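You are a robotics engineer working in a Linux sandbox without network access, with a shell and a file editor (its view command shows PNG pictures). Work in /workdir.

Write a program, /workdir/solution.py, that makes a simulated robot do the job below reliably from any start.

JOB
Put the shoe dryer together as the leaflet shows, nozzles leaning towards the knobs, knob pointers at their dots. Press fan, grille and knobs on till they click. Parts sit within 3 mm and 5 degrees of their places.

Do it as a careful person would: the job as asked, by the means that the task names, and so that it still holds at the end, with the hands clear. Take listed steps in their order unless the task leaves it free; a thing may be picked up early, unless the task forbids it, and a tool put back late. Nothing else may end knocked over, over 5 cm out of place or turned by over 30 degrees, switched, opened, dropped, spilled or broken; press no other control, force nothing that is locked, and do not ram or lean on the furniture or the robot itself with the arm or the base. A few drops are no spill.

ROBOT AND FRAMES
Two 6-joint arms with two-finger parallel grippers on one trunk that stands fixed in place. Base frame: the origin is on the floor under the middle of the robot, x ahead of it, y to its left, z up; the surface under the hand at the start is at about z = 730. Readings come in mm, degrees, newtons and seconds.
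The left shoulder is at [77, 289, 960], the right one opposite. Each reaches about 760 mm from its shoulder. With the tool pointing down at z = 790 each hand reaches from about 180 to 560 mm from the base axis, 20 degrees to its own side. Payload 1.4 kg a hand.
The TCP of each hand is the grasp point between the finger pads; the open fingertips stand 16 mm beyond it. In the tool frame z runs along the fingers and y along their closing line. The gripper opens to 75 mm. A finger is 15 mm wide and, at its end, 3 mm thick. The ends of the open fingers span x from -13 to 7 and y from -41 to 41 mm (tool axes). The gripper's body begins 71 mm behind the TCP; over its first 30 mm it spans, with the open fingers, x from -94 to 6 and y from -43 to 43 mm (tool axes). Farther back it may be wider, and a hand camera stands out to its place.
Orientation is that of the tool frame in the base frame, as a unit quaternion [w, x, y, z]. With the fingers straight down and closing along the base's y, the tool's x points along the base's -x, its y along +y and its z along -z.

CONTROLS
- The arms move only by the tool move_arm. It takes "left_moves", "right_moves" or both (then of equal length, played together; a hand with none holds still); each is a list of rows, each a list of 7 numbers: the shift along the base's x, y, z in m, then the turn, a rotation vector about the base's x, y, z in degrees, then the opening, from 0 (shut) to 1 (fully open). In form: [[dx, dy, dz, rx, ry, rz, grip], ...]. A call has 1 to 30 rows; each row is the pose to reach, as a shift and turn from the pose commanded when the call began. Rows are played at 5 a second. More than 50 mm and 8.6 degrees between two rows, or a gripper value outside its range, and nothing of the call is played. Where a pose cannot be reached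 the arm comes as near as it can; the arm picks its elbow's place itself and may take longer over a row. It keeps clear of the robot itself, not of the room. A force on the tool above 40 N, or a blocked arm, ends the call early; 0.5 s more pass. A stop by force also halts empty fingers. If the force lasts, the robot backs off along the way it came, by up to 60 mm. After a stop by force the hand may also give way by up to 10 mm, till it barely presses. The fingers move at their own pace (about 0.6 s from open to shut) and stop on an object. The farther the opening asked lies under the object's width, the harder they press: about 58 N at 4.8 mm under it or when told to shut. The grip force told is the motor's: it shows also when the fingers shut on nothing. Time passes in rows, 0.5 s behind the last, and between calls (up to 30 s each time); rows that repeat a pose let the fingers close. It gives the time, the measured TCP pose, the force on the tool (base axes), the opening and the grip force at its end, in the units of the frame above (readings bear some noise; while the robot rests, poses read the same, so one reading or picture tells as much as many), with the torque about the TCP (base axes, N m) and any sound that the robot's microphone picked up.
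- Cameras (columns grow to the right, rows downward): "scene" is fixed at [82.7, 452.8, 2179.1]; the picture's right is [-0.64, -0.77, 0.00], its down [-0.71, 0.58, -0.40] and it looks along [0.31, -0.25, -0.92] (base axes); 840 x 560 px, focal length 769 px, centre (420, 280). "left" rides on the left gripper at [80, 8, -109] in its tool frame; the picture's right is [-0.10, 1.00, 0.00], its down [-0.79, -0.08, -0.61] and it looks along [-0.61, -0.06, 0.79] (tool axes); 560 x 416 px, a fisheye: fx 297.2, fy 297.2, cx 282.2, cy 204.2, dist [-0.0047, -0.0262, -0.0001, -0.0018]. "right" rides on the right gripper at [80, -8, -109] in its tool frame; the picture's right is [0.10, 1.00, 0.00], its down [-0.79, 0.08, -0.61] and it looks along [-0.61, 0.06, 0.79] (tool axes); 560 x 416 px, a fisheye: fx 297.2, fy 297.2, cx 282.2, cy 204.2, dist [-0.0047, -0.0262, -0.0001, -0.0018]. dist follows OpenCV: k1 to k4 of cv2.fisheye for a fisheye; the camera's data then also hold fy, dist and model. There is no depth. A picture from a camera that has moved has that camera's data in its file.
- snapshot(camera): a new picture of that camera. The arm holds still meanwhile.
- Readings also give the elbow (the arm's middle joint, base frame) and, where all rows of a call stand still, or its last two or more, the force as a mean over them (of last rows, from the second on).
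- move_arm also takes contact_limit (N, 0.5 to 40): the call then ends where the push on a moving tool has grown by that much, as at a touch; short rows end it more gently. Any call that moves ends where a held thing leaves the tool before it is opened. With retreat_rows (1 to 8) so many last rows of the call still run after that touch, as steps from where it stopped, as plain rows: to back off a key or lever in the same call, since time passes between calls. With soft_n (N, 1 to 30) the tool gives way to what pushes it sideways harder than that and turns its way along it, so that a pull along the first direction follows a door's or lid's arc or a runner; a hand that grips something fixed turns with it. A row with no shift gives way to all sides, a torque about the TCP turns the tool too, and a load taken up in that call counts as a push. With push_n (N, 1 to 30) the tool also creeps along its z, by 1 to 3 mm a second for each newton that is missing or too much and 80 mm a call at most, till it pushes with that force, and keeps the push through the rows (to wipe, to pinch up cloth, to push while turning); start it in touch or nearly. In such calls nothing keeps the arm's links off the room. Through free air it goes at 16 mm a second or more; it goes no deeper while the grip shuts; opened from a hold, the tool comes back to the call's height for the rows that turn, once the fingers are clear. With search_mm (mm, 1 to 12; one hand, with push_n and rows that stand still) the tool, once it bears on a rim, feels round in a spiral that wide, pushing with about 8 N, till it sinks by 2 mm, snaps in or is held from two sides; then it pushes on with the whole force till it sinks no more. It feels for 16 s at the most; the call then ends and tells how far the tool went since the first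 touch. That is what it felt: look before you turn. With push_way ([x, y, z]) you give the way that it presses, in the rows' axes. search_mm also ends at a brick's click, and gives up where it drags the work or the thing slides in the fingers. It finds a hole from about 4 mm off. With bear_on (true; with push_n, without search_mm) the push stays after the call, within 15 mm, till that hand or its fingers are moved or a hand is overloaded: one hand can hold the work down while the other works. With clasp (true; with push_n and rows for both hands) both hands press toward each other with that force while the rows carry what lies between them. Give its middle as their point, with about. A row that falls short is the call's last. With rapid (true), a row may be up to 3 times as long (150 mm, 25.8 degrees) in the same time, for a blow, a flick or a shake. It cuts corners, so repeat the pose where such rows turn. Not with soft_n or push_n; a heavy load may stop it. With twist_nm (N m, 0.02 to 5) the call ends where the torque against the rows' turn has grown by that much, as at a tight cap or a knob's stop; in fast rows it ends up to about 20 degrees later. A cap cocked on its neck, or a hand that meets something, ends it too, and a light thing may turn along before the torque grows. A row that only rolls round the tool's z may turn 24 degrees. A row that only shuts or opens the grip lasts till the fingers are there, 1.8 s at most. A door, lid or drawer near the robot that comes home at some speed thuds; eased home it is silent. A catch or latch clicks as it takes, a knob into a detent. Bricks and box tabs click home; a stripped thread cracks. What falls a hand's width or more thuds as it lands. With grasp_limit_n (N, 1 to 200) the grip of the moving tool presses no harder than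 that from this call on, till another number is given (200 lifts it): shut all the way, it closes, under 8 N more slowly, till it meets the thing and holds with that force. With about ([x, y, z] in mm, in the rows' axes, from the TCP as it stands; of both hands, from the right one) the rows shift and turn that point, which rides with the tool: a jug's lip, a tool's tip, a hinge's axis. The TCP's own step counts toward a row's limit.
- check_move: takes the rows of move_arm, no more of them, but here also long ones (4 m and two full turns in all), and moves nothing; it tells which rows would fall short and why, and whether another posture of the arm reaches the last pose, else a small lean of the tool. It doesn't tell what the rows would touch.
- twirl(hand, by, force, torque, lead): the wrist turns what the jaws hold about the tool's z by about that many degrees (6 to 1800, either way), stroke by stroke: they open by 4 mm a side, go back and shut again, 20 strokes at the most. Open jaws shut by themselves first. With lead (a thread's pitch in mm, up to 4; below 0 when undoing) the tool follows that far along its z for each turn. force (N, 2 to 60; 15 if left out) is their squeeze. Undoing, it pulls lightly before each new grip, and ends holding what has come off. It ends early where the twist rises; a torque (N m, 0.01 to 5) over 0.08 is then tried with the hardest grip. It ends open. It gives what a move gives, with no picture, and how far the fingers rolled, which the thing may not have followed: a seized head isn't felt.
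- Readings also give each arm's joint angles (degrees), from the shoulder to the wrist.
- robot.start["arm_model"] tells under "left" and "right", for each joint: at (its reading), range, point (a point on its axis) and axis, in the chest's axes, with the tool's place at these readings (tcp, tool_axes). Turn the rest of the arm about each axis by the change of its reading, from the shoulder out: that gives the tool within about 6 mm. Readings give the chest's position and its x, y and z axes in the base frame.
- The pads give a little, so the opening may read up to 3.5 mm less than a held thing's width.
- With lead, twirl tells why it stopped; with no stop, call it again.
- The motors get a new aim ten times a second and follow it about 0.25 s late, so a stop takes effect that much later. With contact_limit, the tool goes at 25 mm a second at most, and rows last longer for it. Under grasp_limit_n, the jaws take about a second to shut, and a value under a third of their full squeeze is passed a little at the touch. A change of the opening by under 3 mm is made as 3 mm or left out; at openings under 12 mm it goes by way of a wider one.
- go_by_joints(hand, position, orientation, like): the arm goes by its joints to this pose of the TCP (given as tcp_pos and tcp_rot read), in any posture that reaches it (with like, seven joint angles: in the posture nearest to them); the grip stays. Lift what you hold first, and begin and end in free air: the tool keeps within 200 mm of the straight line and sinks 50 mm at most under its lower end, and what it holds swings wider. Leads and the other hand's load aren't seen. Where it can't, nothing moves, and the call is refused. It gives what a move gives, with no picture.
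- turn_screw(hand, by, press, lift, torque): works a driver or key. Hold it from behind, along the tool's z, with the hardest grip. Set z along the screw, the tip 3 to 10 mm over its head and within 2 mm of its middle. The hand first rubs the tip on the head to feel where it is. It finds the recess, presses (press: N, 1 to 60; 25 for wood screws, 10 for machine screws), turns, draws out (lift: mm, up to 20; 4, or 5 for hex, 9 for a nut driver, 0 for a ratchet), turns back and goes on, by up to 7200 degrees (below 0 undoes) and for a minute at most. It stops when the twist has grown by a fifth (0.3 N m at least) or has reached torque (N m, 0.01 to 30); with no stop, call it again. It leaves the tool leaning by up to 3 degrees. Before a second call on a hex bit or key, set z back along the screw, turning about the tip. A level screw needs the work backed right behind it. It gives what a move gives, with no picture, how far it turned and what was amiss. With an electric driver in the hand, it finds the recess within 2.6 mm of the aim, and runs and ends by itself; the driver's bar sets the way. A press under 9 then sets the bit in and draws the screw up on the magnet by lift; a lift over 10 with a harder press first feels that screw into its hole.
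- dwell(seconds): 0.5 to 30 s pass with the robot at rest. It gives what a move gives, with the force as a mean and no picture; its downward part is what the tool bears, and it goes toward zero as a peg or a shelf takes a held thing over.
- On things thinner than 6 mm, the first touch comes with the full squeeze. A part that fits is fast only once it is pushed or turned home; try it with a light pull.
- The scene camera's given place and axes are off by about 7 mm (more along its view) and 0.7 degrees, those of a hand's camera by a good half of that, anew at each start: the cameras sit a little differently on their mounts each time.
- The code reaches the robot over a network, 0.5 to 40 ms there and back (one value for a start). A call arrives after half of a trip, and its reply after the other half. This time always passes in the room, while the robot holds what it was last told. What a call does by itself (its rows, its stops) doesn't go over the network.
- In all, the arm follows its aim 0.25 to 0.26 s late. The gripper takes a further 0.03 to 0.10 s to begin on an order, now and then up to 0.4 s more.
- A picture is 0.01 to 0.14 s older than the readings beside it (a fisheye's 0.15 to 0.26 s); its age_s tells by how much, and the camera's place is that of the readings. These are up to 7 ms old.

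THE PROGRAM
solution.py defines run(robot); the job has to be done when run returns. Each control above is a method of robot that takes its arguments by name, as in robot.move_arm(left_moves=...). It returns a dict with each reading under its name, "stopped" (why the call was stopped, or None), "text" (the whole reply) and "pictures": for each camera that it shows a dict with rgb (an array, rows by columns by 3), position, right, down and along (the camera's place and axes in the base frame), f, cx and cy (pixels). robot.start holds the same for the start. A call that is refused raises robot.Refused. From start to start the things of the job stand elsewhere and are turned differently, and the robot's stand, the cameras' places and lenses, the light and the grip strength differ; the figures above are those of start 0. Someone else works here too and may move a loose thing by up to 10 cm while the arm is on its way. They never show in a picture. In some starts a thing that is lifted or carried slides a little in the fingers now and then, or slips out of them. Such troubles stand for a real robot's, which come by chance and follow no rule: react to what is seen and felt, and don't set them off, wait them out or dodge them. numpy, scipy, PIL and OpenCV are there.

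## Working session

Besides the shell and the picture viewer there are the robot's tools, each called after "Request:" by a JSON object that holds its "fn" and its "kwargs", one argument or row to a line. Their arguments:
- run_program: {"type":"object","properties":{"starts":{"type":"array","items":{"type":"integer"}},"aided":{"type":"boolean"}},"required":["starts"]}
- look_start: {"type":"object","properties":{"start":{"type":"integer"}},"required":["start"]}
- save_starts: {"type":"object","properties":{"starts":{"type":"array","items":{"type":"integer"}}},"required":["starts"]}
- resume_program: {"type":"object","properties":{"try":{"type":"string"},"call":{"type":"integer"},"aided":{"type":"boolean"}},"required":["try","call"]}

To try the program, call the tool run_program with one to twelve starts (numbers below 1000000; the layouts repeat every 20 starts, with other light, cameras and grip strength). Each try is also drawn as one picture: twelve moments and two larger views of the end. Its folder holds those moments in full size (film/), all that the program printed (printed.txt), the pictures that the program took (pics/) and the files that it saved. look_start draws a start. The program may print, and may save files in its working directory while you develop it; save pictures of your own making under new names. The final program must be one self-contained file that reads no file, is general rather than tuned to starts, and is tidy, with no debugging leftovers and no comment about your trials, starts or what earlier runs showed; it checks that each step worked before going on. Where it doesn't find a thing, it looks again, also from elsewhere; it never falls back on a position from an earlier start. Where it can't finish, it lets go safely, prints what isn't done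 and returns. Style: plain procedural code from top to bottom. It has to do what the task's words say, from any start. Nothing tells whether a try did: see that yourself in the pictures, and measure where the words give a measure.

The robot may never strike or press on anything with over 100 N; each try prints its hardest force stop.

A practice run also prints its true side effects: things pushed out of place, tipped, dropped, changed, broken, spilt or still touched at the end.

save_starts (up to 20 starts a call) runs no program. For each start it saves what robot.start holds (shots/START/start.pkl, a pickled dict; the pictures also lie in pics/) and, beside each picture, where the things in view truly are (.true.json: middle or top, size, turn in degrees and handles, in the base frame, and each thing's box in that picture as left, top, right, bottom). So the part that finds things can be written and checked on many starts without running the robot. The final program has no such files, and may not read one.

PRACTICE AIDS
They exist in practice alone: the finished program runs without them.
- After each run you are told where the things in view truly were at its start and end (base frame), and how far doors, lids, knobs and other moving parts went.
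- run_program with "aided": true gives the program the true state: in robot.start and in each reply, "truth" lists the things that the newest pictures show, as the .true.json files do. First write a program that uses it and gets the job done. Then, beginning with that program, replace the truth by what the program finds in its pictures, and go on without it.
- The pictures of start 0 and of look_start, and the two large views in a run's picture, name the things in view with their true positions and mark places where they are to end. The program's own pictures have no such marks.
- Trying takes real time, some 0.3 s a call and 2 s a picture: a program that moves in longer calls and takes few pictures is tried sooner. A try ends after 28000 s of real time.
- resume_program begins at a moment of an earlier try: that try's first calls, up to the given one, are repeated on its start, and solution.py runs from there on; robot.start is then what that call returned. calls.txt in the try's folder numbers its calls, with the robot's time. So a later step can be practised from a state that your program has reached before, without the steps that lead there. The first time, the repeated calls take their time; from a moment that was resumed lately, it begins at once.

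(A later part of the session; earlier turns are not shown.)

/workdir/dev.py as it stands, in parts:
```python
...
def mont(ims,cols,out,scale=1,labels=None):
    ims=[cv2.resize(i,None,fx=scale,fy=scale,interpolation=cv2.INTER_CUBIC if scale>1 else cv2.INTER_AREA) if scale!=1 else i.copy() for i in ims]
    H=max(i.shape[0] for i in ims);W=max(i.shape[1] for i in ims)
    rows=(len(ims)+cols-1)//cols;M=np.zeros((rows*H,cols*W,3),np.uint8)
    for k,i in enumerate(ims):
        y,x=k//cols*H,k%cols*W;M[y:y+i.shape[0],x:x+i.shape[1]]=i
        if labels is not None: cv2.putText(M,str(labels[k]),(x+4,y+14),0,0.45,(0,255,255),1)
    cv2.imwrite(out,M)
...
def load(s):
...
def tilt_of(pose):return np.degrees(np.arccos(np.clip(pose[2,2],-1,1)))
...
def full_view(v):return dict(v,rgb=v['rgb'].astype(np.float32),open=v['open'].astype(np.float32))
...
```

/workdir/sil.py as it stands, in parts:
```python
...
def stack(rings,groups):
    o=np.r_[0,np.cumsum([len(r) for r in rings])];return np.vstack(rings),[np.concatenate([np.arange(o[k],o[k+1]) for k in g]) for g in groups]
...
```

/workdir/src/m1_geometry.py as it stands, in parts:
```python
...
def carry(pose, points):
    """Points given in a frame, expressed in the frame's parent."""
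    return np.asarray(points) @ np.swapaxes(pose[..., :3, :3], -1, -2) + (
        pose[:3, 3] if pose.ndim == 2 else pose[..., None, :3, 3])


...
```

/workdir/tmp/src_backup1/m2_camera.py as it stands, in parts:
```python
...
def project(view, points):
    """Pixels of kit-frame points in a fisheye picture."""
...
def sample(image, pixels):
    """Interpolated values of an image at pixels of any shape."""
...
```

```bash
cd /workdir; cat dev.py rec.py survey_run.py exp_search.py; cat solution.py; cat tv.py t22.py
```

```text
"""load src modules into one namespace for offline work"""
import glob,sys,pickle,time,json
import numpy as np
np.set_printoptions(precision=2,suppress=True,linewidth=170)
for _f in sorted(glob.glob('/workdir/src/m*.py')):
    exec(compile(open(_f).read(),_f,'exec'))
def mont(ims,cols,out,scale=1,labels=None):
    ims=[cv2.resize(i,None,fx=scale,fy=scale,interpolation=cv2.INTER_CUBIC if scale>1 else cv2.INTER_AREA) if scale!=1 else i.copy() for i in ims]
    H=max(i.shape[0] for i in ims);W=max(i.shape[1] for i in ims)
    rows=(len(ims)+cols-1)//cols;M=np.zeros((rows*H,cols*W,3),np.uint8)
    for k,i in enumerate(ims):
        y,x=k//cols*H,k%cols*W;M[y:y+i.shape[0],x:x+i.shape[1]]=i
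        if labels is not None: cv2.putText(M,str(labels[k]),(x+4,y+14),0,0.45,(0,255,255),1)
    cv2.imwrite(out,M)
def bgr(v):return np.ascontiguousarray(np.clip(v['rgb'],0,255).astype(np.uint8)[...,::-1])
SURVEYS={int(f.split('start')[1].split('/')[0]):f for f in sorted(glob.glob('/workdir/runs/008_*/log.pkl')+glob.glob('/workdir/runs/010_*/log.pkl')+glob.glob('/workdir/runs/*/survey.pkl'))}
def load(s):
    d=pickle.load(open(SURVEYS[s],'rb'))
    for v in d['views']:v['rgb']=v['rgb'].astype(np.float32);v['open']=v['open'].astype(np.float32)
    for a in d['arms']:
        set_calibration(a,a['calibration']);a['drift']=np.eye(4);a['aim']=a['joints']
        a['sightings']=[q if len(q)==3 else (solve_joints(a['side'],links(a['side'],q[0])[-1]@q[1]),q[2],q[3]) for q in a['sightings']]
    o=np.mean([inv(a['stand'])[:3,3] for a in d['arms']],0);d['origin']=np.array([round((o[0]-399)/50)*50+399,round((o[1]+59)/50)*50-59,799.])
    T={}
    for f in glob.glob(f'/workdir/shots/{s%20}/pics/*.true.json'):
        for t in json.load(open(f))['things']:T[tuple(t['centre'])]=dict(t,c=np.array(t['centre'])-d['origin'])
    d['truth']=list(T.values());return d
HC=np.array([[90,120,140],[255,255,255],[190,170,190],[30,30,30],[200,200,0],[0,200,0],[0,255,255],[0,130,255],[0,0,230],[255,60,0]],np.uint8)
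def hueim(v):return HC[v['hues']]*(v['open'][...,None]>0)
def prep(d):
    for v in d['views']:v['arm']=0 if any(np.allclose(v['joints'],q[0],atol=1) for q in d['arms'][0]['sightings']) else 1 if any(np.allclose(v['joints'],q[0],atol=1) for q in d['arms'][1]['sightings']) else int(np.argmin([norm(gap(tool_pose(a,v['joints'])@a['mount'],v['pose'])) for a in d['arms']]))
    for k,a in enumerate(d['arms']):
        c=np.median(np.vstack([board_colours(v) for v in d['views'] if v['arm']==k]),0);a['tint']=c/c[1]
    for v in d['views']:label_hues(v,d['arms'][v['arm']]['tint'],[])
    d['leaflet']=find_leaflet(d['views'],np.random.default_rng(0))
    for v in d['views']:label_hues(v,d['arms'][v['arm']]['tint'],d['leaflet'])
    return d
TN={'fan grille':'grille','charcoal cartridge':'cartridge','dryer nozzle':'nozzle'}
def bbox_centre(kind,pose):
    P=SHAPES[kind]['edges'][:,:3];return carry(pose,(P.min(0)+P.max(0))/2)
def tilt_of(pose):return np.degrees(np.arccos(np.clip(pose[2,2],-1,1)))
def tile(v,kind,pose,size=130,screens=[]):
    sh=SHAPES[kind];P=edge_evidence(v,sh,pose,2,screens);uv=project(v,P[0]);al=project(v,carry(pose,sh['inside']))
    c=(al.max(0)+al.min(0))/2;w=int(min((al.max(0)-al.min(0)).max(),300)*.65)+5
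    t=cv2.resize(cv2.getRectSubPix(bgr(v),(2*w,2*w),(float(np.clip(c[0],0,559)),float(np.clip(c[1],0,415)))),(size,size),interpolation=cv2.INTER_CUBIC)
    for u,ok in zip((uv-np.clip(c,0,[559,415]))*size/(2*w)+size/2-.5,P[3]):cv2.circle(t,(int(round(u[0])),int(round(u[1]))),0,(255,0,255) if ok else (0,255,255),-1)
    return t
def tile2(v,kind,pose,size=260,screens=[],reach=2):
    sh=SHAPES[kind];P=edge_evidence(v,sh,pose,reach,screens);uv=project(v,P[0]);al=project(v,carry(pose,sh['inside']))
    c=np.clip((al.max(0)+al.min(0))/2,0,[559,415]);w=int(min((al.max(0)-al.min(0)).max(),300)*.65)+5
    t=cv2.resize(cv2.getRectSubPix(bgr(v),(2*w,2*w),(float(c[0]),float(c[1]))),(size,size),interpolation=cv2.INTER_CUBIC)
    if len(uv):
        n=unit((project(v,P[0]+0.05*unit(P[2]))-uv))
        for u,u2,ok in zip((uv-c)*size/(2*w)+size/2-.5,(uv+n*P[1][:,None]-c)*size/(2*w)+size/2-.5,P[3]):
            if ok:cv2.line(t,tuple(np.round(u).astype(int)),tuple(np.round(u2).astype(int)),(255,0,255),1)
            cv2.circle(t,tuple(np.round(u).astype(int)),0,(0,0,255) if ok else (0,255,255),-1)
    return t
def world_after_survey(robot,s):
    d=prep(load(s));F,leaf=pickle.load(open(f'/workdir/tmp/found{s}.pkl','rb'))
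    w={'robot':robot,'arms':d['arms'],'parts':[],'unseen':[],'leaflet':leaf,'heard':[],'random':np.random.default_rng(0)}
    for k in SHAPES:w['parts']+=[dict(f) for f in F if f['kind']==k][:COUNTS.get(k,1)]
    if robot is not None:note_readings(w,robot.start)
    for a in w['arms']:a['aim']=a['joints']
    return w,d
LOG=[];TILES=[]
def fmt(x):
    if isinstance(x,(list,tuple,np.ndarray)) and len(x) and not isinstance(x[0],str):return '['+' '.join('%.1f'%v for v in np.ravel(x))+']'
    return '%.2f'%x if isinstance(x,(float,np.floating)) else str(x)
def note(tag,view,kind,pose,*rest):
    line=f"{tag} {fmt(kind)} "+' '.join(fmt(r) for r in rest)
    if view is not None:
        line+=f' #{len(TILES)}';TILES.append((tag,kind,pose,{k:(v.round().astype(np.uint8) if k in('rgb','open') else v) for k,v in view.items() if k not in('light','pale')}))
    with open('notes.txt','a') as f:f.write(line+'\n')
def save_tiles():pickle.dump(TILES,open('tiles.pkl','wb'))
def full_view(v):return dict(v,rgb=v['rgb'].astype(np.float32),open=v['open'].astype(np.float32))
def truth_of(robot,origin,name,near):
    robot.snapshot(camera='scene')
"""dev: recording proxy for the robot"""
import pickle,time,cv2,numpy as np
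class Rec:
    def __init__(s,robot):
        s.r=robot;s.start=robot.start;s.Refused=robot.Refused;s.log=[('start',{},robot.start)]
    def __getattr__(s,n):
        f=getattr(s.r,n)
        def g(**kw):
            r=f(**kw);s.log.append((n,kw,r));return r
        return g
    def save(s,**extra):pickle.dump(dict(log=s.log,**extra),open('log.pkl','wb'))
import sys
sys.path.insert(0,'/workdir')
from dev import *
from rec import Rec
def run(robot):
    t=time.time();r=Rec(robot);w=new_world(r)
    w['unseen']=[solid(0,0,600,900,TABLE,50),solid(450,330,300,330,TABLE,330)]
    L,Rr=w['arms'];views=[]
    for arm in w['arms']:
        follow(w,arm,[np.array([40.0*arm['side'],-5,105,65,0,0])])
    pts=np.array([[x,y,-40.] for x in range(-190,300,40) for y in range(-440,441,40) if not(abs(x)<85 and abs(y)<140)])
    for arm in w['arms']:
        if arm is Rr: Rr['kit guess']=inv(L['stand']);set_calibration(Rr,Rr['calibration'])
        ok=find_kit(w,arm);print(ok,len(arm['sightings']),end=' ')
    for arm in w['arms']:set_opening(w,arm,0)
    ch=choose_views(w,w['arms'],pts,(260,360),20)
    views=look_from(w,sorted(ch,key=lambda c:c[0]['side']))
    for arm in w['arms']:park(w,arm);print(len(arm['sightings']),end=' ')
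    for v in views:v['rgb']=v['rgb'].round().astype(np.uint8);v['open']=v['open'].astype(np.uint8)
    pickle.dump(dict(views=views,arms=w["arms"]),open("survey.pkl","wb"));print(len(views),round(time.time()-t))
import sys
sys.path.insert(0,'/workdir')
import dev
from dev import *
from rec import Rec
import exp_peck
RES=[]
def put2(world,move,n):
    arm, part, goal = move['arm'], move['part'], move['to'];kind=part['kind']
    above = shift(z=goal['depth'] + HOVER) @ goal['pose']
    travel(world, arm, joints_for(arm, shift(z=16) @ above @ inv(arm['in hand'])))
    for _ in range(2):
        check_load(world, arm);settle(world, arm, above @ inv(arm['in hand']))
    rim=shift(z=13 if kind=='fan wheel' else goal['depth'])@goal['pose'];H=inv(arm['in hand']);rg=np.random.default_rng(1)
    def err():return gap(rim,tool_now(arm)@arm['in hand'])
    straight(world,arm,shift(z=4)@rim@H,5)
    def search(o,N,builtin=False):
        settle(world,arm,shift(*o,4)@rim@H,UP,.7)
        g=joints_near(arm,shift(*o,4)@rim@H);down=np.sign(joints_near(arm,shift(*o,-2)@rim@H)-g)
        if builtin:
            straight(world,arm,shift(*o,-2)@rim@H,2.5,True);t0=world['robot'].log[-1][2]['time'];a=err()
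            rep=note_readings(world,world['robot'].move_arm(**{arm['name']+'_moves':[[0]*7]*3},push_n=8,push_way=[0,0,-1],search_mm=5))
            note('builtin',None,kind,None,a[:3],err(),arm['force'],rep['time']-t0,[l for l in rep['text'].split('\n') if not l.startswith(('left','right','chest','head','time'))],rep['stopped'])
            from_=world['robot'].log[-1][2]
            for k in range(12):
                if arm['force'][2]<1.5:break
                play(world,arm,[joints_near(arm,shift(z=3)@tool_now(arm))]*3)
            return [np.r_[a,0,0,0,0],np.r_[err(),arm['force'],0]]
        off=-SLACK*down
        def go(pos,F,dirs,rows=4):
            q=joints_near(arm,shift(*pos)@rim@H);q=q+leaning(arm,q,F,rim[:3,3])+off+SLACK*dirs
            play(world,arm,np.linspace(arm['aim'],q,rows+1)[1:],True)
        go([*o,-1],np.zeros(3),down,3);go([*o,-1],-N*UP,down,3)
        tr=[np.r_[err(),arm['force'],0]];drag=.3*N
        for k in range(24):
            z=tr[-1][2]
            if z<-3.2-.1*N:break
            a=np.radians(k*(180+24));way=np.array([np.cos(a),np.sin(a),0]);R=min(2.5+.15*k,4.5)
            pos=np.r_[o,-1]+R*way;dq=joints_near(arm,shift(*pos)@rim@H)-arm['joints']
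            go(pos,drag*way-N*UP,np.clip(dq/.15,-1,1)*.0+np.clip((joints_near(arm,shift(*(4*way))@rim@H)-joints_near(arm,rim@H))/.3,-1,1),5)
            e=err();tr.append(np.r_[e,arm['force'],drag]);drag=np.clip(drag+.08*(R-(e[:2]-o)@way[:2]),0,N)
        note('search',None,kind,None,o,N,len(tr)-1,tr[-1],world['heard']);go([*o,-1],np.zeros(3),0*down)
        return tr
    for k in range(n):
        o=1.5*np.array([np.cos(2.4*k),np.sin(2.4*k)])
        RES.append((kind,o,search(o,(3,5)[k%2],k==n-1 and kind not in('heat knob','timer knob','fan wheel'))));pickle.dump(RES,open('search.pkl','wb'))
        straight(world,arm,shift(*o,6)@rim@H,4)
    for k in range(3):
        tr=search(np.zeros(2),4)
        if tr[-1][2]<-3:break
        straight(world,arm,shift(0,0,6)@rim@H,4)
    arm['aim']=arm['joints'];straight(world,arm,shift(z=-4)@tool_now(arm),3,True)
    note('before loosen',None,kind,None,err(),arm['force'])
    w0=arm['width'];set_opening(world,arm,w0+5);set_opening(world,arm,w0+5)
    part['pose'] = goal['rest'];T=GRASPS[kind]
    let_go(world, arm, gape_for(T, 0)[move['grasp']],T['back'][move['grasp']])
    def truth():
        t=world['robot'].snapshot(camera=arm['name'])['truth'];note('truth',None,kind,None,str([(x['name'],x['centre'],x['yaw'],x['tilt']) for x in (t['things'] if isinstance(t,dict) else t) if norm(np.array(x['centre'][:2])-exp_peck.ORG-goal['pose'][:2,3])<25]),world['heard'])
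    truth()
    if goal['clicks']:
        set_opening(world,arm,0);top=goal['pose'][2,3]+SHAPES[kind]['skin'][:,2].max()
        T=tool_now(arm);T[:3,3]=np.r_[goal['pose'][:2,3],top+8]-T[:3,2]*16
        straight(world,arm,shift(z=8)@T,8);settle(world,arm,T,UP,1)
        for k in range(8):
            straight(world,arm,shift(z=-3*k-3)@T,3,True)
            if arm['force'][2]>3:break
        arm['unloaded']=arm['joints'];point=carry(tool_now(arm),[0,0,16]);last=2
        note('touch',None,kind,None,point-goal['pose'][:3,3],top-goal['pose'][2,3])
        for force in (6,10,14,18,22,26,15,2):
            if world['heard'] and force>last:continue
            press(world, arm, list(np.linspace(last,force,5)[1:])+[force]*2, point);last=force
            note('press', None, force, None, carry(tool_now(arm),[0,0,16])-goal['pose'][:3,3], arm['force'], world['heard'])
        straight(world,arm,shift(z=35)@tool_now(arm),8);truth()
exp_peck.put2=put2
import sys
sys.path.insert(0,'/workdir')
from exp_search import *
def run(robot):exp_peck.go(robot,range(8),5)
"""tv.py run idx... : tiles of recorded fits (and raw crops with -r, full with -f)"""
from dev import *
run=glob.glob(f'runs/{sys.argv[1]}*')[0] if '/' not in sys.argv[1] else sys.argv[1];T=pickle.load(open(run+'/tiles.pkl','rb'));ims=[];lab=[]
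size=int(([a[2:] for a in sys.argv if a.startswith('-s')]+[330])[0]);cols=int(([a[2:] for a in sys.argv if a.startswith('-c')]+[4])[0])
for i in [int(a) for a in sys.argv[2:] if a[0]!='-']:
    tag,kind,pose,v=T[i];v=full_view(v)
    if '-f' in sys.argv:ims.append(bgr(v));lab.append(i);continue
    ims.append(tile2(v,kind,pose,size));lab.append(f'{i} {tag}')
    if '-r' in sys.argv:
        al=project(v,carry(pose,SHAPES[kind]['inside']));c=np.clip((al.max(0)+al.min(0))/2,0,[559,415]);w=int(min((al.max(0)-al.min(0)).max(),300)*.65)+5
        ims.append(cv2.resize(cv2.getRectSubPix(bgr(v),(2*w,2*w),(float(c[0]),float(c[1]))),(size,size),interpolation=cv2.INTER_CUBIC));lab.append('')
mont(ims,cols,'tmp/v.png',labels=lab)
from dev import *
import itertools
def light_world(s):
    d=load(s);F,leaf=pickle.load(open(f'/workdir/tmp/found{s}.pkl','rb'))
    w={'robot':None,'arms':d['arms'],'parts':[],'unseen':[],'leaflet':leaf,'random':np.random.default_rng(0)}
    for k in SHAPES:w['parts']+=[dict(f) for f in F if f['kind']==k][:COUNTS.get(k,1)]
    for p in w['parts']:
        if p['kind']=='cartridge' and p['pose'][2,2]<-.5:p['pose']=p['pose']@shift(z=44)@rot(Y,180)
    return w,d
if __name__=='__main__':
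  for s in map(int,sys.argv[1:]):
    w,d=light_world(s);t=time.time();txt=f"{s} kit {d['origin'][:2]}"
    for kind,places in leaflet_steps():
        parts=[p for p in w['parts'] if p['kind']==kind];txt+=' |'
        for pl in places:
            if not parts:break
            for th in (False,True):
                R=[plan_moves(w,p,pl,th) for p in parts];i=int(np.argmin([r[0] for r in R]));c,m=R[i]
                if c<3.5:break
            if m is None:txt+=f" [X T{tilt_of(parts[i]['pose']):.0f} {parts[i]['pose'][:2,3].round()}]"
            else:txt+=f" {''.join('lr'[k] for k,_,_ in m['chain'])}{c:.1f}"+(f"s{m['skew'][0]:.0f}" if m['skew'][0] else '')+(f"({m['checked']})" if m['checked']>10 else '')
            parts[i]['pose']=pl['pose'];parts.pop(i)
    print(txt,round(time.time()-t),flush=True)
```

```bash
cd /workdir; cat exp_peck.py | head -60; grep -E "search|builtin|press|truth|touch|before" runs/020_start5/notes.txt | cut -c1-220 | head -120
```

```text
import sys
sys.path.insert(0,'/workdir')
import dev
from dev import *
from rec import Rec
PECKS=[]
def put2(world,move,n):
    arm, part, goal = move['arm'], move['part'], move['to'];kind=part['kind']
    above = shift(z=goal['depth'] + HOVER) @ goal['pose']
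    travel(world, arm, joints_for(arm, shift(z=16) @ above @ inv(arm['in hand'])))
    for _ in range(2):
        check_load(world, arm);settle(world, arm, above @ inv(arm['in hand']))
    rim=shift(z=13 if kind=='fan wheel' else goal['depth'])@goal['pose'];H=inv(arm['in hand']);rg=np.random.default_rng(1);P=[]
    def err():return gap(rim,tool_now(arm)@arm['in hand'])
    straight(world,arm,shift(z=4)@rim@H,5)
    def peck(o,within):
        settle(world,arm,shift(*o,3.5)@rim@H,UP,within);a=err()
        straight(world,arm,shift(*o,-7)@rim@H,2.5,True);b=err();return np.r_[a,b,arm['force']]
    for k in range(n):
        r=2.8*np.sqrt(k/n);o=r*np.array([np.cos(2.4*k),np.sin(2.4*k)])
        P.append(peck(o,9));straight(world,arm,shift(*o,5)@rim@H,5,True)
    P=np.array(P);PECKS.append((kind,P));pickle.dump(PECKS,open('pecks.pkl','wb'))
    good=P[:,8]<P[:,8].min()+1.5;c=P[good,6:8].mean(0)
    for k in range(8):
        p=peck(c,.4);note('peck',None,kind,None,p[6:])
        if p[8]<P[:,8].min()+1.5:break
        straight(world,arm,shift(*c,5)@rim@H,5,True)
    for down in np.arange(10, rim[2,3]-goal['pose'][2,3] + 12, 3.):
        if arm['force'][Z] > 3:break
        straight(world, arm, shift(*c,-down) @ rim @ H, 3, True)
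        note('down', None, down, None, gap(goal['pose'], tool_now(arm) @ arm['in hand']), arm['force'], world['heard'])
    arm['unloaded'] = arm['joints'];point = (tool_now(arm) @ arm['in hand'])[:3, 3];last=3
    for force in (4,8,12,16,20,25,30,15,0):
        press(world, arm, list(np.linspace(last,force,5)[1:])+[force]*2, point);last=force
        note('press', None, force, None, gap(goal['pose'], tool_now(arm) @ arm['in hand']), arm['force'], world['heard'])
    part['pose'] = goal['rest']
    let_go(world, arm, gape_for(GRASPS[part['kind']], 0)[move['grasp']])
    part['information'] = spread(3, 3)
    check_part(world, arm, part);part['pose'] = goal['rest']
    t=world['robot'].snapshot(camera=arm['name'])['truth'];note('truth',None,kind,None,str([(x['name'],x['centre'],x['yaw'],x['tilt']) for x in (t['things'] if isinstance(t,dict) else t) if norm(np.array(x['centre'][:2])-ORG-goal['pose'][:2,3])<25]))
ORG=np.array([399,41])
def go(robot,steps,n,w=None):
    r=Rec(robot);w,d=world_after_survey(r,5)
    try:
      for kind,places in [leaflet_steps()[k] for k in steps]:
        parts=[p for p in w['parts'] if p['kind']==kind]
        for pl in places[:1]:
            for th in (False,True):
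                R=[plan_moves(w,p,pl,th) for p in parts];i=int(np.argmin([x[0] for x in R]));c,m=R[i]
                if c<3.5:break
            note('PLAN',None,kind,None,c,m['arm']['name'],m['skew'][0],m['last'],GRASPS[kind]['slant'][m['grasp']]*90,len(r.log))
            w['heard']=[]
            if not take(w,m):note('FAILED',None,kind,None,r.log[-1][2].get('text','')[:200])
            if m['arm']['held'] is not None:put2(w,m,n)
    finally:
        save_tiles();open('texts.txt','w').write('\n\n'.join(str(i)+' '+x[2].get('text','') for i,x in enumerate(r.log) if x[0]=='move_arm'))
search fan wheel [1.5 0.0] 3 15 [3.1 2.0 -5.1 0.7 0.9 0.2 -4.6 1.4 1.0 0.8] []
search fan wheel [-1.1 1.0] 5 1 [3.9 3.0 -9.7 0.5 0.6 -0.0 0.3 -4.3 1.8 1.5] []
search fan wheel [0.1 -1.5] 3 24 [-0.1 9.8 -2.6 2.9 1.4 -0.1 0.7 -3.8 9.0 2.8] []
search fan wheel [0.9 1.2] 5 21 [-1.3 8.0 -6.2 0.7 -0.0 -0.0 3.9 -2.8 -0.3 3.2] []
search fan wheel [-1.5 -0.3] 3 24 [-1.1 10.4 -2.0 2.9 0.7 -0.1 -2.3 -1.1 10.4 2.9] []
search fan wheel [0.0 0.0] 4 24 [0.8 8.0 -0.9 2.0 0.8 -0.4 -7.9 6.4 5.5 3.7] []
search fan wheel [0.0 0.0] 4 19 [3.7 12.7 -4.1 1.4 -0.2 -0.2 -0.9 -0.5 2.5 3.5] []
before loosen fan wheel [0.8 7.7 -5.6 1.3 0.6 -0.0] [-0.5 2.6 2.3]
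truth fan wheel [('fan wheel', [420.0, 40.0, 774.0], -99.0, 0)] []
touch fan wheel [-0.2 -0.3 22.9] 25.00
press 6 [-0.8 -0.2 21.9] [0.2 0.7 7.5] []
press 10 [-1.0 0.0 20.7] [0.6 -0.7 10.9] []
press 14 [-1.7 -1.0 20.2] [-0.5 0.7 13.3] []
press 18 [-1.9 -0.7 18.8] [1.2 -0.9 19.1] ['snap']
press 15 [-1.7 -0.6 19.3] [0.1 0.3 15.1] ['snap']
press 2 [-0.6 0.4 21.8] [-2.4 2.0 2.4] ['snap']
truth fan wheel [('fan wheel', [420.0, 40.0, 773.0], -99.0, 0)] ['snap']
search dust filter [1.5 0.0] 3 0 [-0.4 -0.6 -8.9 -0.5 0.2 0.1 1.3 0.9 1.3 0.0] []
search dust filter [-1.1 1.0] 5 1 [3.0 -2.2 -6.4 -0.1 0.2 -0.1 -0.6 0.3 0.3 1.5] []
search dust filter [0.1 -1.5] 3 3 [1.8 -2.2 -6.6 -0.7 0.8 0.3 -4.9 -5.1 -0.9 0.7] []
search dust filter [0.9 1.2] 5 0 [-0.5 -0.9 -9.3 -0.5 0.4 -0.2 -0.2 -0.5 2.9 0.0] []
builtin dust filter [-2.2 -2.0 0.2] [1.0 -1.1 -8.4 0.2 -0.8 0.0] [-0.7 -0.4 6.4] 4.90 ['the right tool went since the first touch: [1.8, 1.5, -9.2]', 'stopped in row 3 (right hand): it sank and bears again, or is held fr
search dust filter [0.0 0.0] 4 0 [0.1 -1.1 -8.3 -0.4 0.3 -0.3 2.2 2.4 3.8 0.0] []
before loosen dust filter [0.1 -0.5 -5.0 -0.4 0.2 -0.0] [-4.9 -2.8 0.7]
truth dust filter [('dust filter', [420.0, 40.0, 796.0], 103.0, 0), ('fan wheel', [420.0, 40.0, 773.0], -99.0, 0)] []
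search grille [1.5 0.0] 3 0 [-1.1 2.0 -6.8 0.9 0.7 0.0 0.3 1.1 1.4 0.0] []
search grille [-1.1 1.0] 5 0 [-2.6 3.3 -6.9 1.0 0.1 0.1 2.6 -0.5 3.6 0.0] []
search grille [0.1 -1.5] 3 0 [-1.0 -0.4 -6.3 0.3 0.3 -0.0 1.6 -0.9 3.4 0.0] []
search grille [0.9 1.2] 5 0 [-0.6 4.4 -8.0 1.0 0.6 0.1 1.4 0.0 6.0 0.0] []
builtin grille [-1.2 -1.1 -0.7] [-2.0 -3.1 -9.6 -3.5 2.7 -0.2] [0.3 2.2 8.5] 18.20 ['the left tool went since the first touch: [0.9, -0.8, -1.5]'] None
search grille [0.0 0.0] 4 0 [-1.8 2.5 -7.0 1.0 0.6 0.2 -2.6 1.0 1.6 0.0] []
before loosen grille [2.5 0.3 -2.4 0.0 0.0 0.2] [0.5 -0.9 -0.9]
truth grille [('dust filter', [420.0, 40.0, 796.0], 103.0, 0), ('fan wheel', [420.0, 40.0, 773.0], -99.0, 0)] []
touch grille [0.1 -0.9 27.6] 27.00
press 6 [-0.1 0.1 26.5] [-0.7 0.4 7.2] []
press 10 [-0.2 0.1 25.7] [0.8 -0.1 11.7] []
press 14 [0.4 1.0 24.7] [-0.1 0.3 15.6] []
press 18 [-0.5 0.8 23.8] [0.2 0.5 18.4] []
press 22 [-0.8 1.2 22.2] [0.2 -0.1 22.0] ['snap']
press 15 [-0.2 0.7 23.9] [-0.2 0.8 15.0] ['snap']
press 2 [-0.2 -0.6 26.7] [1.0 0.3 3.3] ['snap']
truth grille [('dust filter', [420.0, 40.0, 796.0], 103.0, 0), ('fan wheel', [420.0, 40.0, 773.0], -99.0, 0)] ['snap']
search cartridge [1.5 0.0] 3 0 [0.1 -1.3 -7.8 0.1 0.2 -0.0 -2.0 1.3 0.0 0.0] []
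search cartridge [-1.1 1.0] 5 3 [2.1 1.5 -6.9 -0.1 0.0 -0.1 -1.3 -1.4 0.7 1.1] []
search cartridge [0.1 -1.5] 3 1 [2.4 0.7 -4.9 0.3 0.6 0.3 -1.5 0.0 -0.4 0.9] []
search cartridge [0.9 1.2] 5 12 [0.9 2.0 -8.1 -0.5 0.3 -0.1 0.1 -4.1 0.1 1.1] []
builtin cartridge [-1.9 -0.5 -0.6] [1.2 -0.8 -27.1 -0.6 -1.5 0.2] [-0.2 0.2 6.3] 6.50 ['the left tool went since the first touch: [1.5, -0.1, -27.3]', 'stopped in row 3 (left hand): it sank and bears again, or is held fr
search cartridge [0.0 0.0] 4 7 [-0.4 0.7 -7.2 -0.4 -0.1 0.3 3.0 -2.0 -0.2 1.0] []
before loosen cartridge [1.6 -0.6 -0.6 -0.5 -0.2 0.1] [0.4 -0.5 -0.4]
truth cartridge [('charcoal cartridge', [416.0, 99.0, 793.0], -90.0, 0)] []
search heat knob [1.5 0.0] 3 10 [4.1 0.8 -3.7 -0.8 0.6 0.1 -3.0 -1.9 0.1 0.3] []
search heat knob [-1.1 1.0] 5 24 [2.7 2.9 -2.4 0.0 0.2 0.3 -1.0 0.0 3.2 1.0] []
search heat knob [0.1 -1.5] 3 4 [3.3 -1.1 -7.6 0.7 -0.4 0.3 4.9 6.4 -1.1 0.7] []
search heat knob [0.9 1.2] 5 1 [4.3 -0.0 -10.5 -0.8 0.1 0.1 -2.0 -0.5 0.0 1.5] []
search heat knob [-1.5 -0.3] 3 3 [1.2 1.6 -6.1 -0.7 0.5 -0.1 -4.6 -5.0 -0.7 0.7] []
search heat knob [0.0 0.0] 4 3 [2.1 2.7 -10.1 -0.4 0.1 0.3 2.7 3.6 1.1 1.1] []
before loosen heat knob [1.9 1.0 -4.9 0.2 -0.2 0.2] [0.9 1.3 -0.5]
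truth heat knob [('heat knob', [342.0, 72.0, 809.0], 119.0, 0)] []
touch heat knob [0.2 1.1 16.7] 17.60
press 6 [-0.0 0.7 15.7] [-0.7 -1.4 6.6] []
press 10 [-0.1 -0.2 15.0] [-0.8 -0.8 9.4] []
press 14 [-0.6 -0.7 14.1] [-0.1 -0.1 13.5] []
press 18 [-0.5 -0.6 13.1] [-0.5 -0.9 17.0] ['snap']
press 15 [-0.6 -0.1 13.4] [-1.9 -1.6 14.4] ['snap']
press 2 [0.3 1.3 15.5] [1.4 2.1 3.1] ['snap']
truth heat knob [('heat knob', [342.0, 72.0, 808.0], 119.0, 0)] ['snap']
search timer knob [1.5 0.0] 3 0 [-0.2 -0.4 -8.0 -0.4 0.4 -0.3 1.3 0.3 1.0 0.0] []
search timer knob [-1.1 1.0] 5 0 [-0.5 -1.1 -10.4 -1.1 -0.2 -0.2 1.0 0.9 4.0 0.0] []
search timer knob [0.1 -1.5] 3 5 [-1.3 0.7 -5.5 -0.8 0.3 0.1 -2.4 -2.0 0.2 0.6] []
search timer knob [0.9 1.2] 5 0 [0.3 -1.5 -10.3 -1.2 0.2 0.0 -0.5 0.2 2.3 0.0] []
search timer knob [-1.5 -0.3] 3 1 [1.9 -1.7 -4.2 -0.6 0.0 0.3 -1.0 0.0 0.7 0.9] []
search timer knob [0.0 0.0] 4 0 [0.1 -2.3 -8.5 -0.8 0.1 -0.1 -1.0 0.7 1.0 0.0] []
before loosen timer knob [1.7 -0.2 -2.3 -0.3 0.1 0.3] [0.7 1.1 0.8]
truth timer knob [('timer knob', [342.0, 9.0, 809.0], 118.0, 0)] []
touch timer knob [0.4 -0.1 16.9] 17.60
press 6 [1.3 -2.6 15.1] [-0.3 -0.7 6.5] []
press 10 [1.1 -2.7 14.3] [0.2 -0.0 11.1] []
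press 14 [1.1 -3.2 13.8] [0.1 0.0 15.4] []
press 18 [1.1 -4.0 13.3] [1.2 0.4 19.8] []
press 22 [0.9 -4.7 12.9] [0.0 -0.5 22.1] []
press 26 [-1.0 -6.1 10.5] [-0.9 -0.2 25.6] []
press 15 [1.2 -3.3 13.7] [1.5 0.4 15.8] []
press 2 [0.7 -0.8 16.6] [1.6 0.8 3.4] []
truth timer knob [('timer knob', [342.0, 8.0, 809.0], 113.0, 0)] []
search long duct [1.5 0.0] 3 0 [2.2 0.2 -7.2 0.3 0.4 0.1 -2.2 0.5 -0.6 0.0] []
search long duct [-1.1 1.0] 5 1 [4.3 1.9 -8.0 0.3 0.2 0.2 -2.2 1.1 -0.7 1.5] []
search long duct [0.1 -1.5] 3 2 [1.4 -1.7 -6.7 0.2 -0.4 0.3 2.5 0.0 -0.1 0.7] []
search long duct [0.9 1.2] 5 0 [2.0 -0.1 -10.8 -0.0 0.3 0.3 3.9 -1.0 1.3 0.0] []
builtin long duct [-0.9 -0.9 0.5] [3.2 -0.9 -17.9 -0.9 -2.1 0.2] [-0.3 0.4 8.2] 13.60 ['the left tool went since the first touch: [0.7, 2.0, -17.1]', 'stopped in row 3 (left hand): it sank and bears again, or is held fro
search long duct [0.0 0.0] 4 1 [4.8 2.3 -7.2 0.4 0.5 0.2 3.4 -2.4 0.2 1.2] []
before loosen long duct [1.6 0.1 -1.7 -0.0 0.1 0.0] [0.2 0.1 -1.1]
truth long duct [('long duct', [448.0, 138.0, 832.0], -90.0, 0)] []
search short duct [1.5 0.0] 3 0 [-5.2 1.6 -6.7 0.4 1.1 0.1 -3.5 1.3 -0.4 0.0] []
search short duct [-1.1 1.0] 5 1 [2.8 2.8 -12.1 0.9 1.0 0.3 -1.3 0.3 -1.3 1.5] []
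search short duct [0.1 -1.5] 3 1 [4.0 -0.4 -4.9 0.1 0.4 -0.2 -0.9 0.7 0.0 0.9] []
search short duct [0.9 1.2] 5 0 [-6.1 3.6 -8.9 0.6 1.3 0.1 2.4 -0.3 0.8 0.0] []
builtin short duct [-2.1 -1.0 -1.0] [0.1 -0.8 -18.0 -0.2 -1.1 -0.2] [0.1 -0.1 5.5] 5.40 ['the left tool went since the first touch: [1.7, 0.0, -17.3]', 'stopped in row 3 (left hand): it sank and bears again, or is held f
search short duct [0.0 0.0] 4 0 [-6.5 1.0 -6.0 0.4 0.9 -0.1 4.0 -1.4 0.5 0.0] []
before loosen short duct [1.4 -0.5 -0.9 0.0 -0.4 0.0] [0.8 0.0 -0.4]
truth short duct [('long duct', [448.0, 139.0, 832.0], -90.0, 0), ('short duct', [448.0, 138.0, 905.0], -90.0, 0)] []
```

View /workdir/start0/pics/000_scene.png

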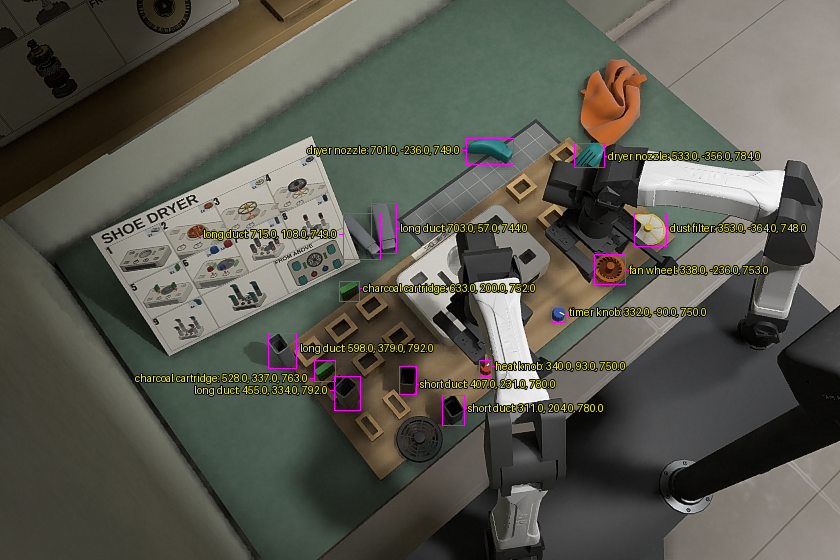

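```bash
cd /workdir; grep -E "^(check|load)" runs/020_start5/notes.txt | cut -c1-150 | grep -E "knob|cartridge"
cat > t27.py <<'E'
from dev import *
T=pickle.load(open('runs/020_start5/tiles.pkl','rb'));ims=[]
for tag,kind,pose,v in T:
    v=full_view(v)
    if 'knob' in kind:
        x,y=np.meshgrid(np.arange(-15,15,.15),np.arange(-15,15,.15));P=np.stack([x,y,0*x+17.6],-1)
    elif kind=='cartridge':
        eye=carry(inv(pose),v['pose'][:3,3]);x,z=np.meshgrid(np.arange(-25,25,.25),np.arange(47,-3,-.25));P=np.stack([x,0*x+6*np.sign(eye[1]),z],-1)
    else:continue
    ims.append(np.ascontiguousarray(sample(v['rgb'],project(v,carry(pose,P.reshape(-1,3))).reshape(200,200,2)).astype(np.uint8)[...,::-1]))
mont(ims,6,'tmp/v.png')
E
python3 t27.py
```

```text
check cartridge [-0.0 -0.0 -0.0 0.0 0.1 -0.3] 0.43 0.60 #12
load cartridge [-0.9 -0.9 -0.2 0.3 -0.3 -0.0] 0.35 [0.1 0.6 -0.3] #13
load cartridge [-1.2 0.0 -0.1 0.2 -0.3 0.1] 0.50 [-1.2 -0.6 -0.1] #14
load cartridge [-0.1 0.0 0.0 -0.1 -0.0 -0.0] 0.41 [-0.5 -0.3 0.2] #15
check heat knob [0.1 0.3 0.1 -0.4 0.1 -0.0] 0.34 0.39 #16
load heat knob [-1.4 -0.8 -0.8 0.1 -0.1 0.0] 0.26 [0.6 -0.0 -0.3] #17
load heat knob [-0.5 -0.5 0.2 0.0 0.0 0.0] 0.43 [0.7 -0.0 -0.2] #18
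load heat knob [-0.1 -0.1 0.3 0.0 0.0 0.0] 0.45 [0.5 -0.4 -0.3] #19
check timer knob [0.1 -0.1 0.2 -0.6 -0.5 0.9] 0.53 0.75 #20
load timer knob [-1.2 -1.0 -0.5 0.1 -0.1 -0.0] 0.29 [1.0 -0.3 -0.7] #21
load timer knob [-0.2 -0.5 0.2 0.0 -0.1 0.0] 0.37 [-0.1 1.1 1.0] #22
load timer knob [-0.2 -0.1 0.2 0.0 -0.1 0.0] 0.42 [0.6 -0.4 0.3] #23
```

View /workdir/tmp/v.png

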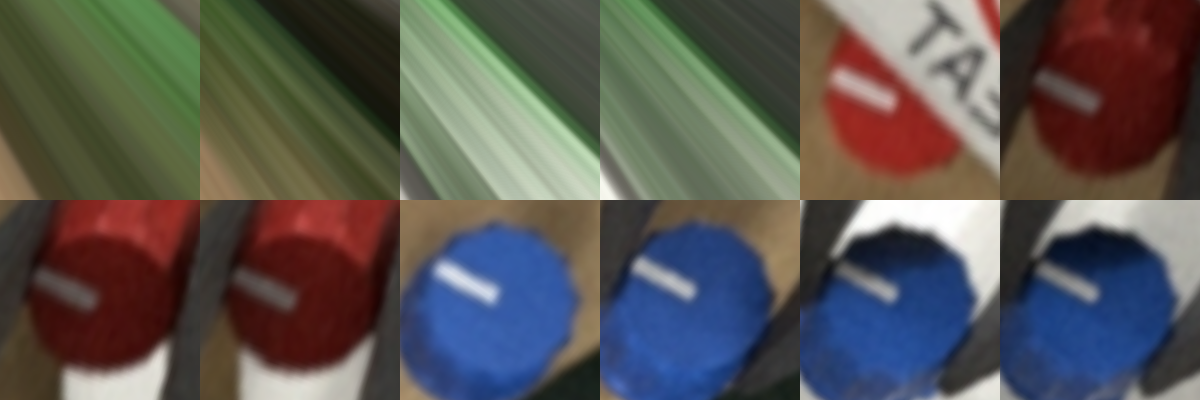

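```bash
cd /workdir; cat > t28.py <<'E'
from dev import *
ims=[];lab=[]
for s in (5,17,19,0):
    d=load(s);F,leaf=pickle.load(open(f'tmp/found{s}.pkl','rb'))
    for f in [f for f in F if f['kind']=='cartridge'][:2]:
        pose=f['pose'];C=[]
        for v in d['views']:
            eye=carry(inv(pose),v['pose'][:3,3])-[0,0,22];x,z=np.meshgrid(np.arange(-25,25,.4),np.arange(47,-3,-.4));P=np.stack([x,0*x+6*np.sign(eye[1]),z],-1)
            uv=project(v,carry(pose,P.reshape(-1,3))).reshape(125,125,2)
            if sample(v['open'],uv).mean()>.9:C.append((abs(eye[1])/norm(eye)**2,np.ascontiguousarray(np.clip(sample(v['rgb'],uv)*1.5,0,255).astype(np.uint8)[...,::-1]),np.sign(eye[1])))
        C.sort(key=lambda c:-c[0])
        for c in (C+C+C+C)[:4]:ims.append(c[1]);lab.append(f'{s} T{tilt_of(pose):.0f} {c[2]:.0f} {1/c[0]:.0f}')
mont(ims,8,'tmp/v.png',labels=lab)
E
python3 t28.py
```

```text
(no output)
```

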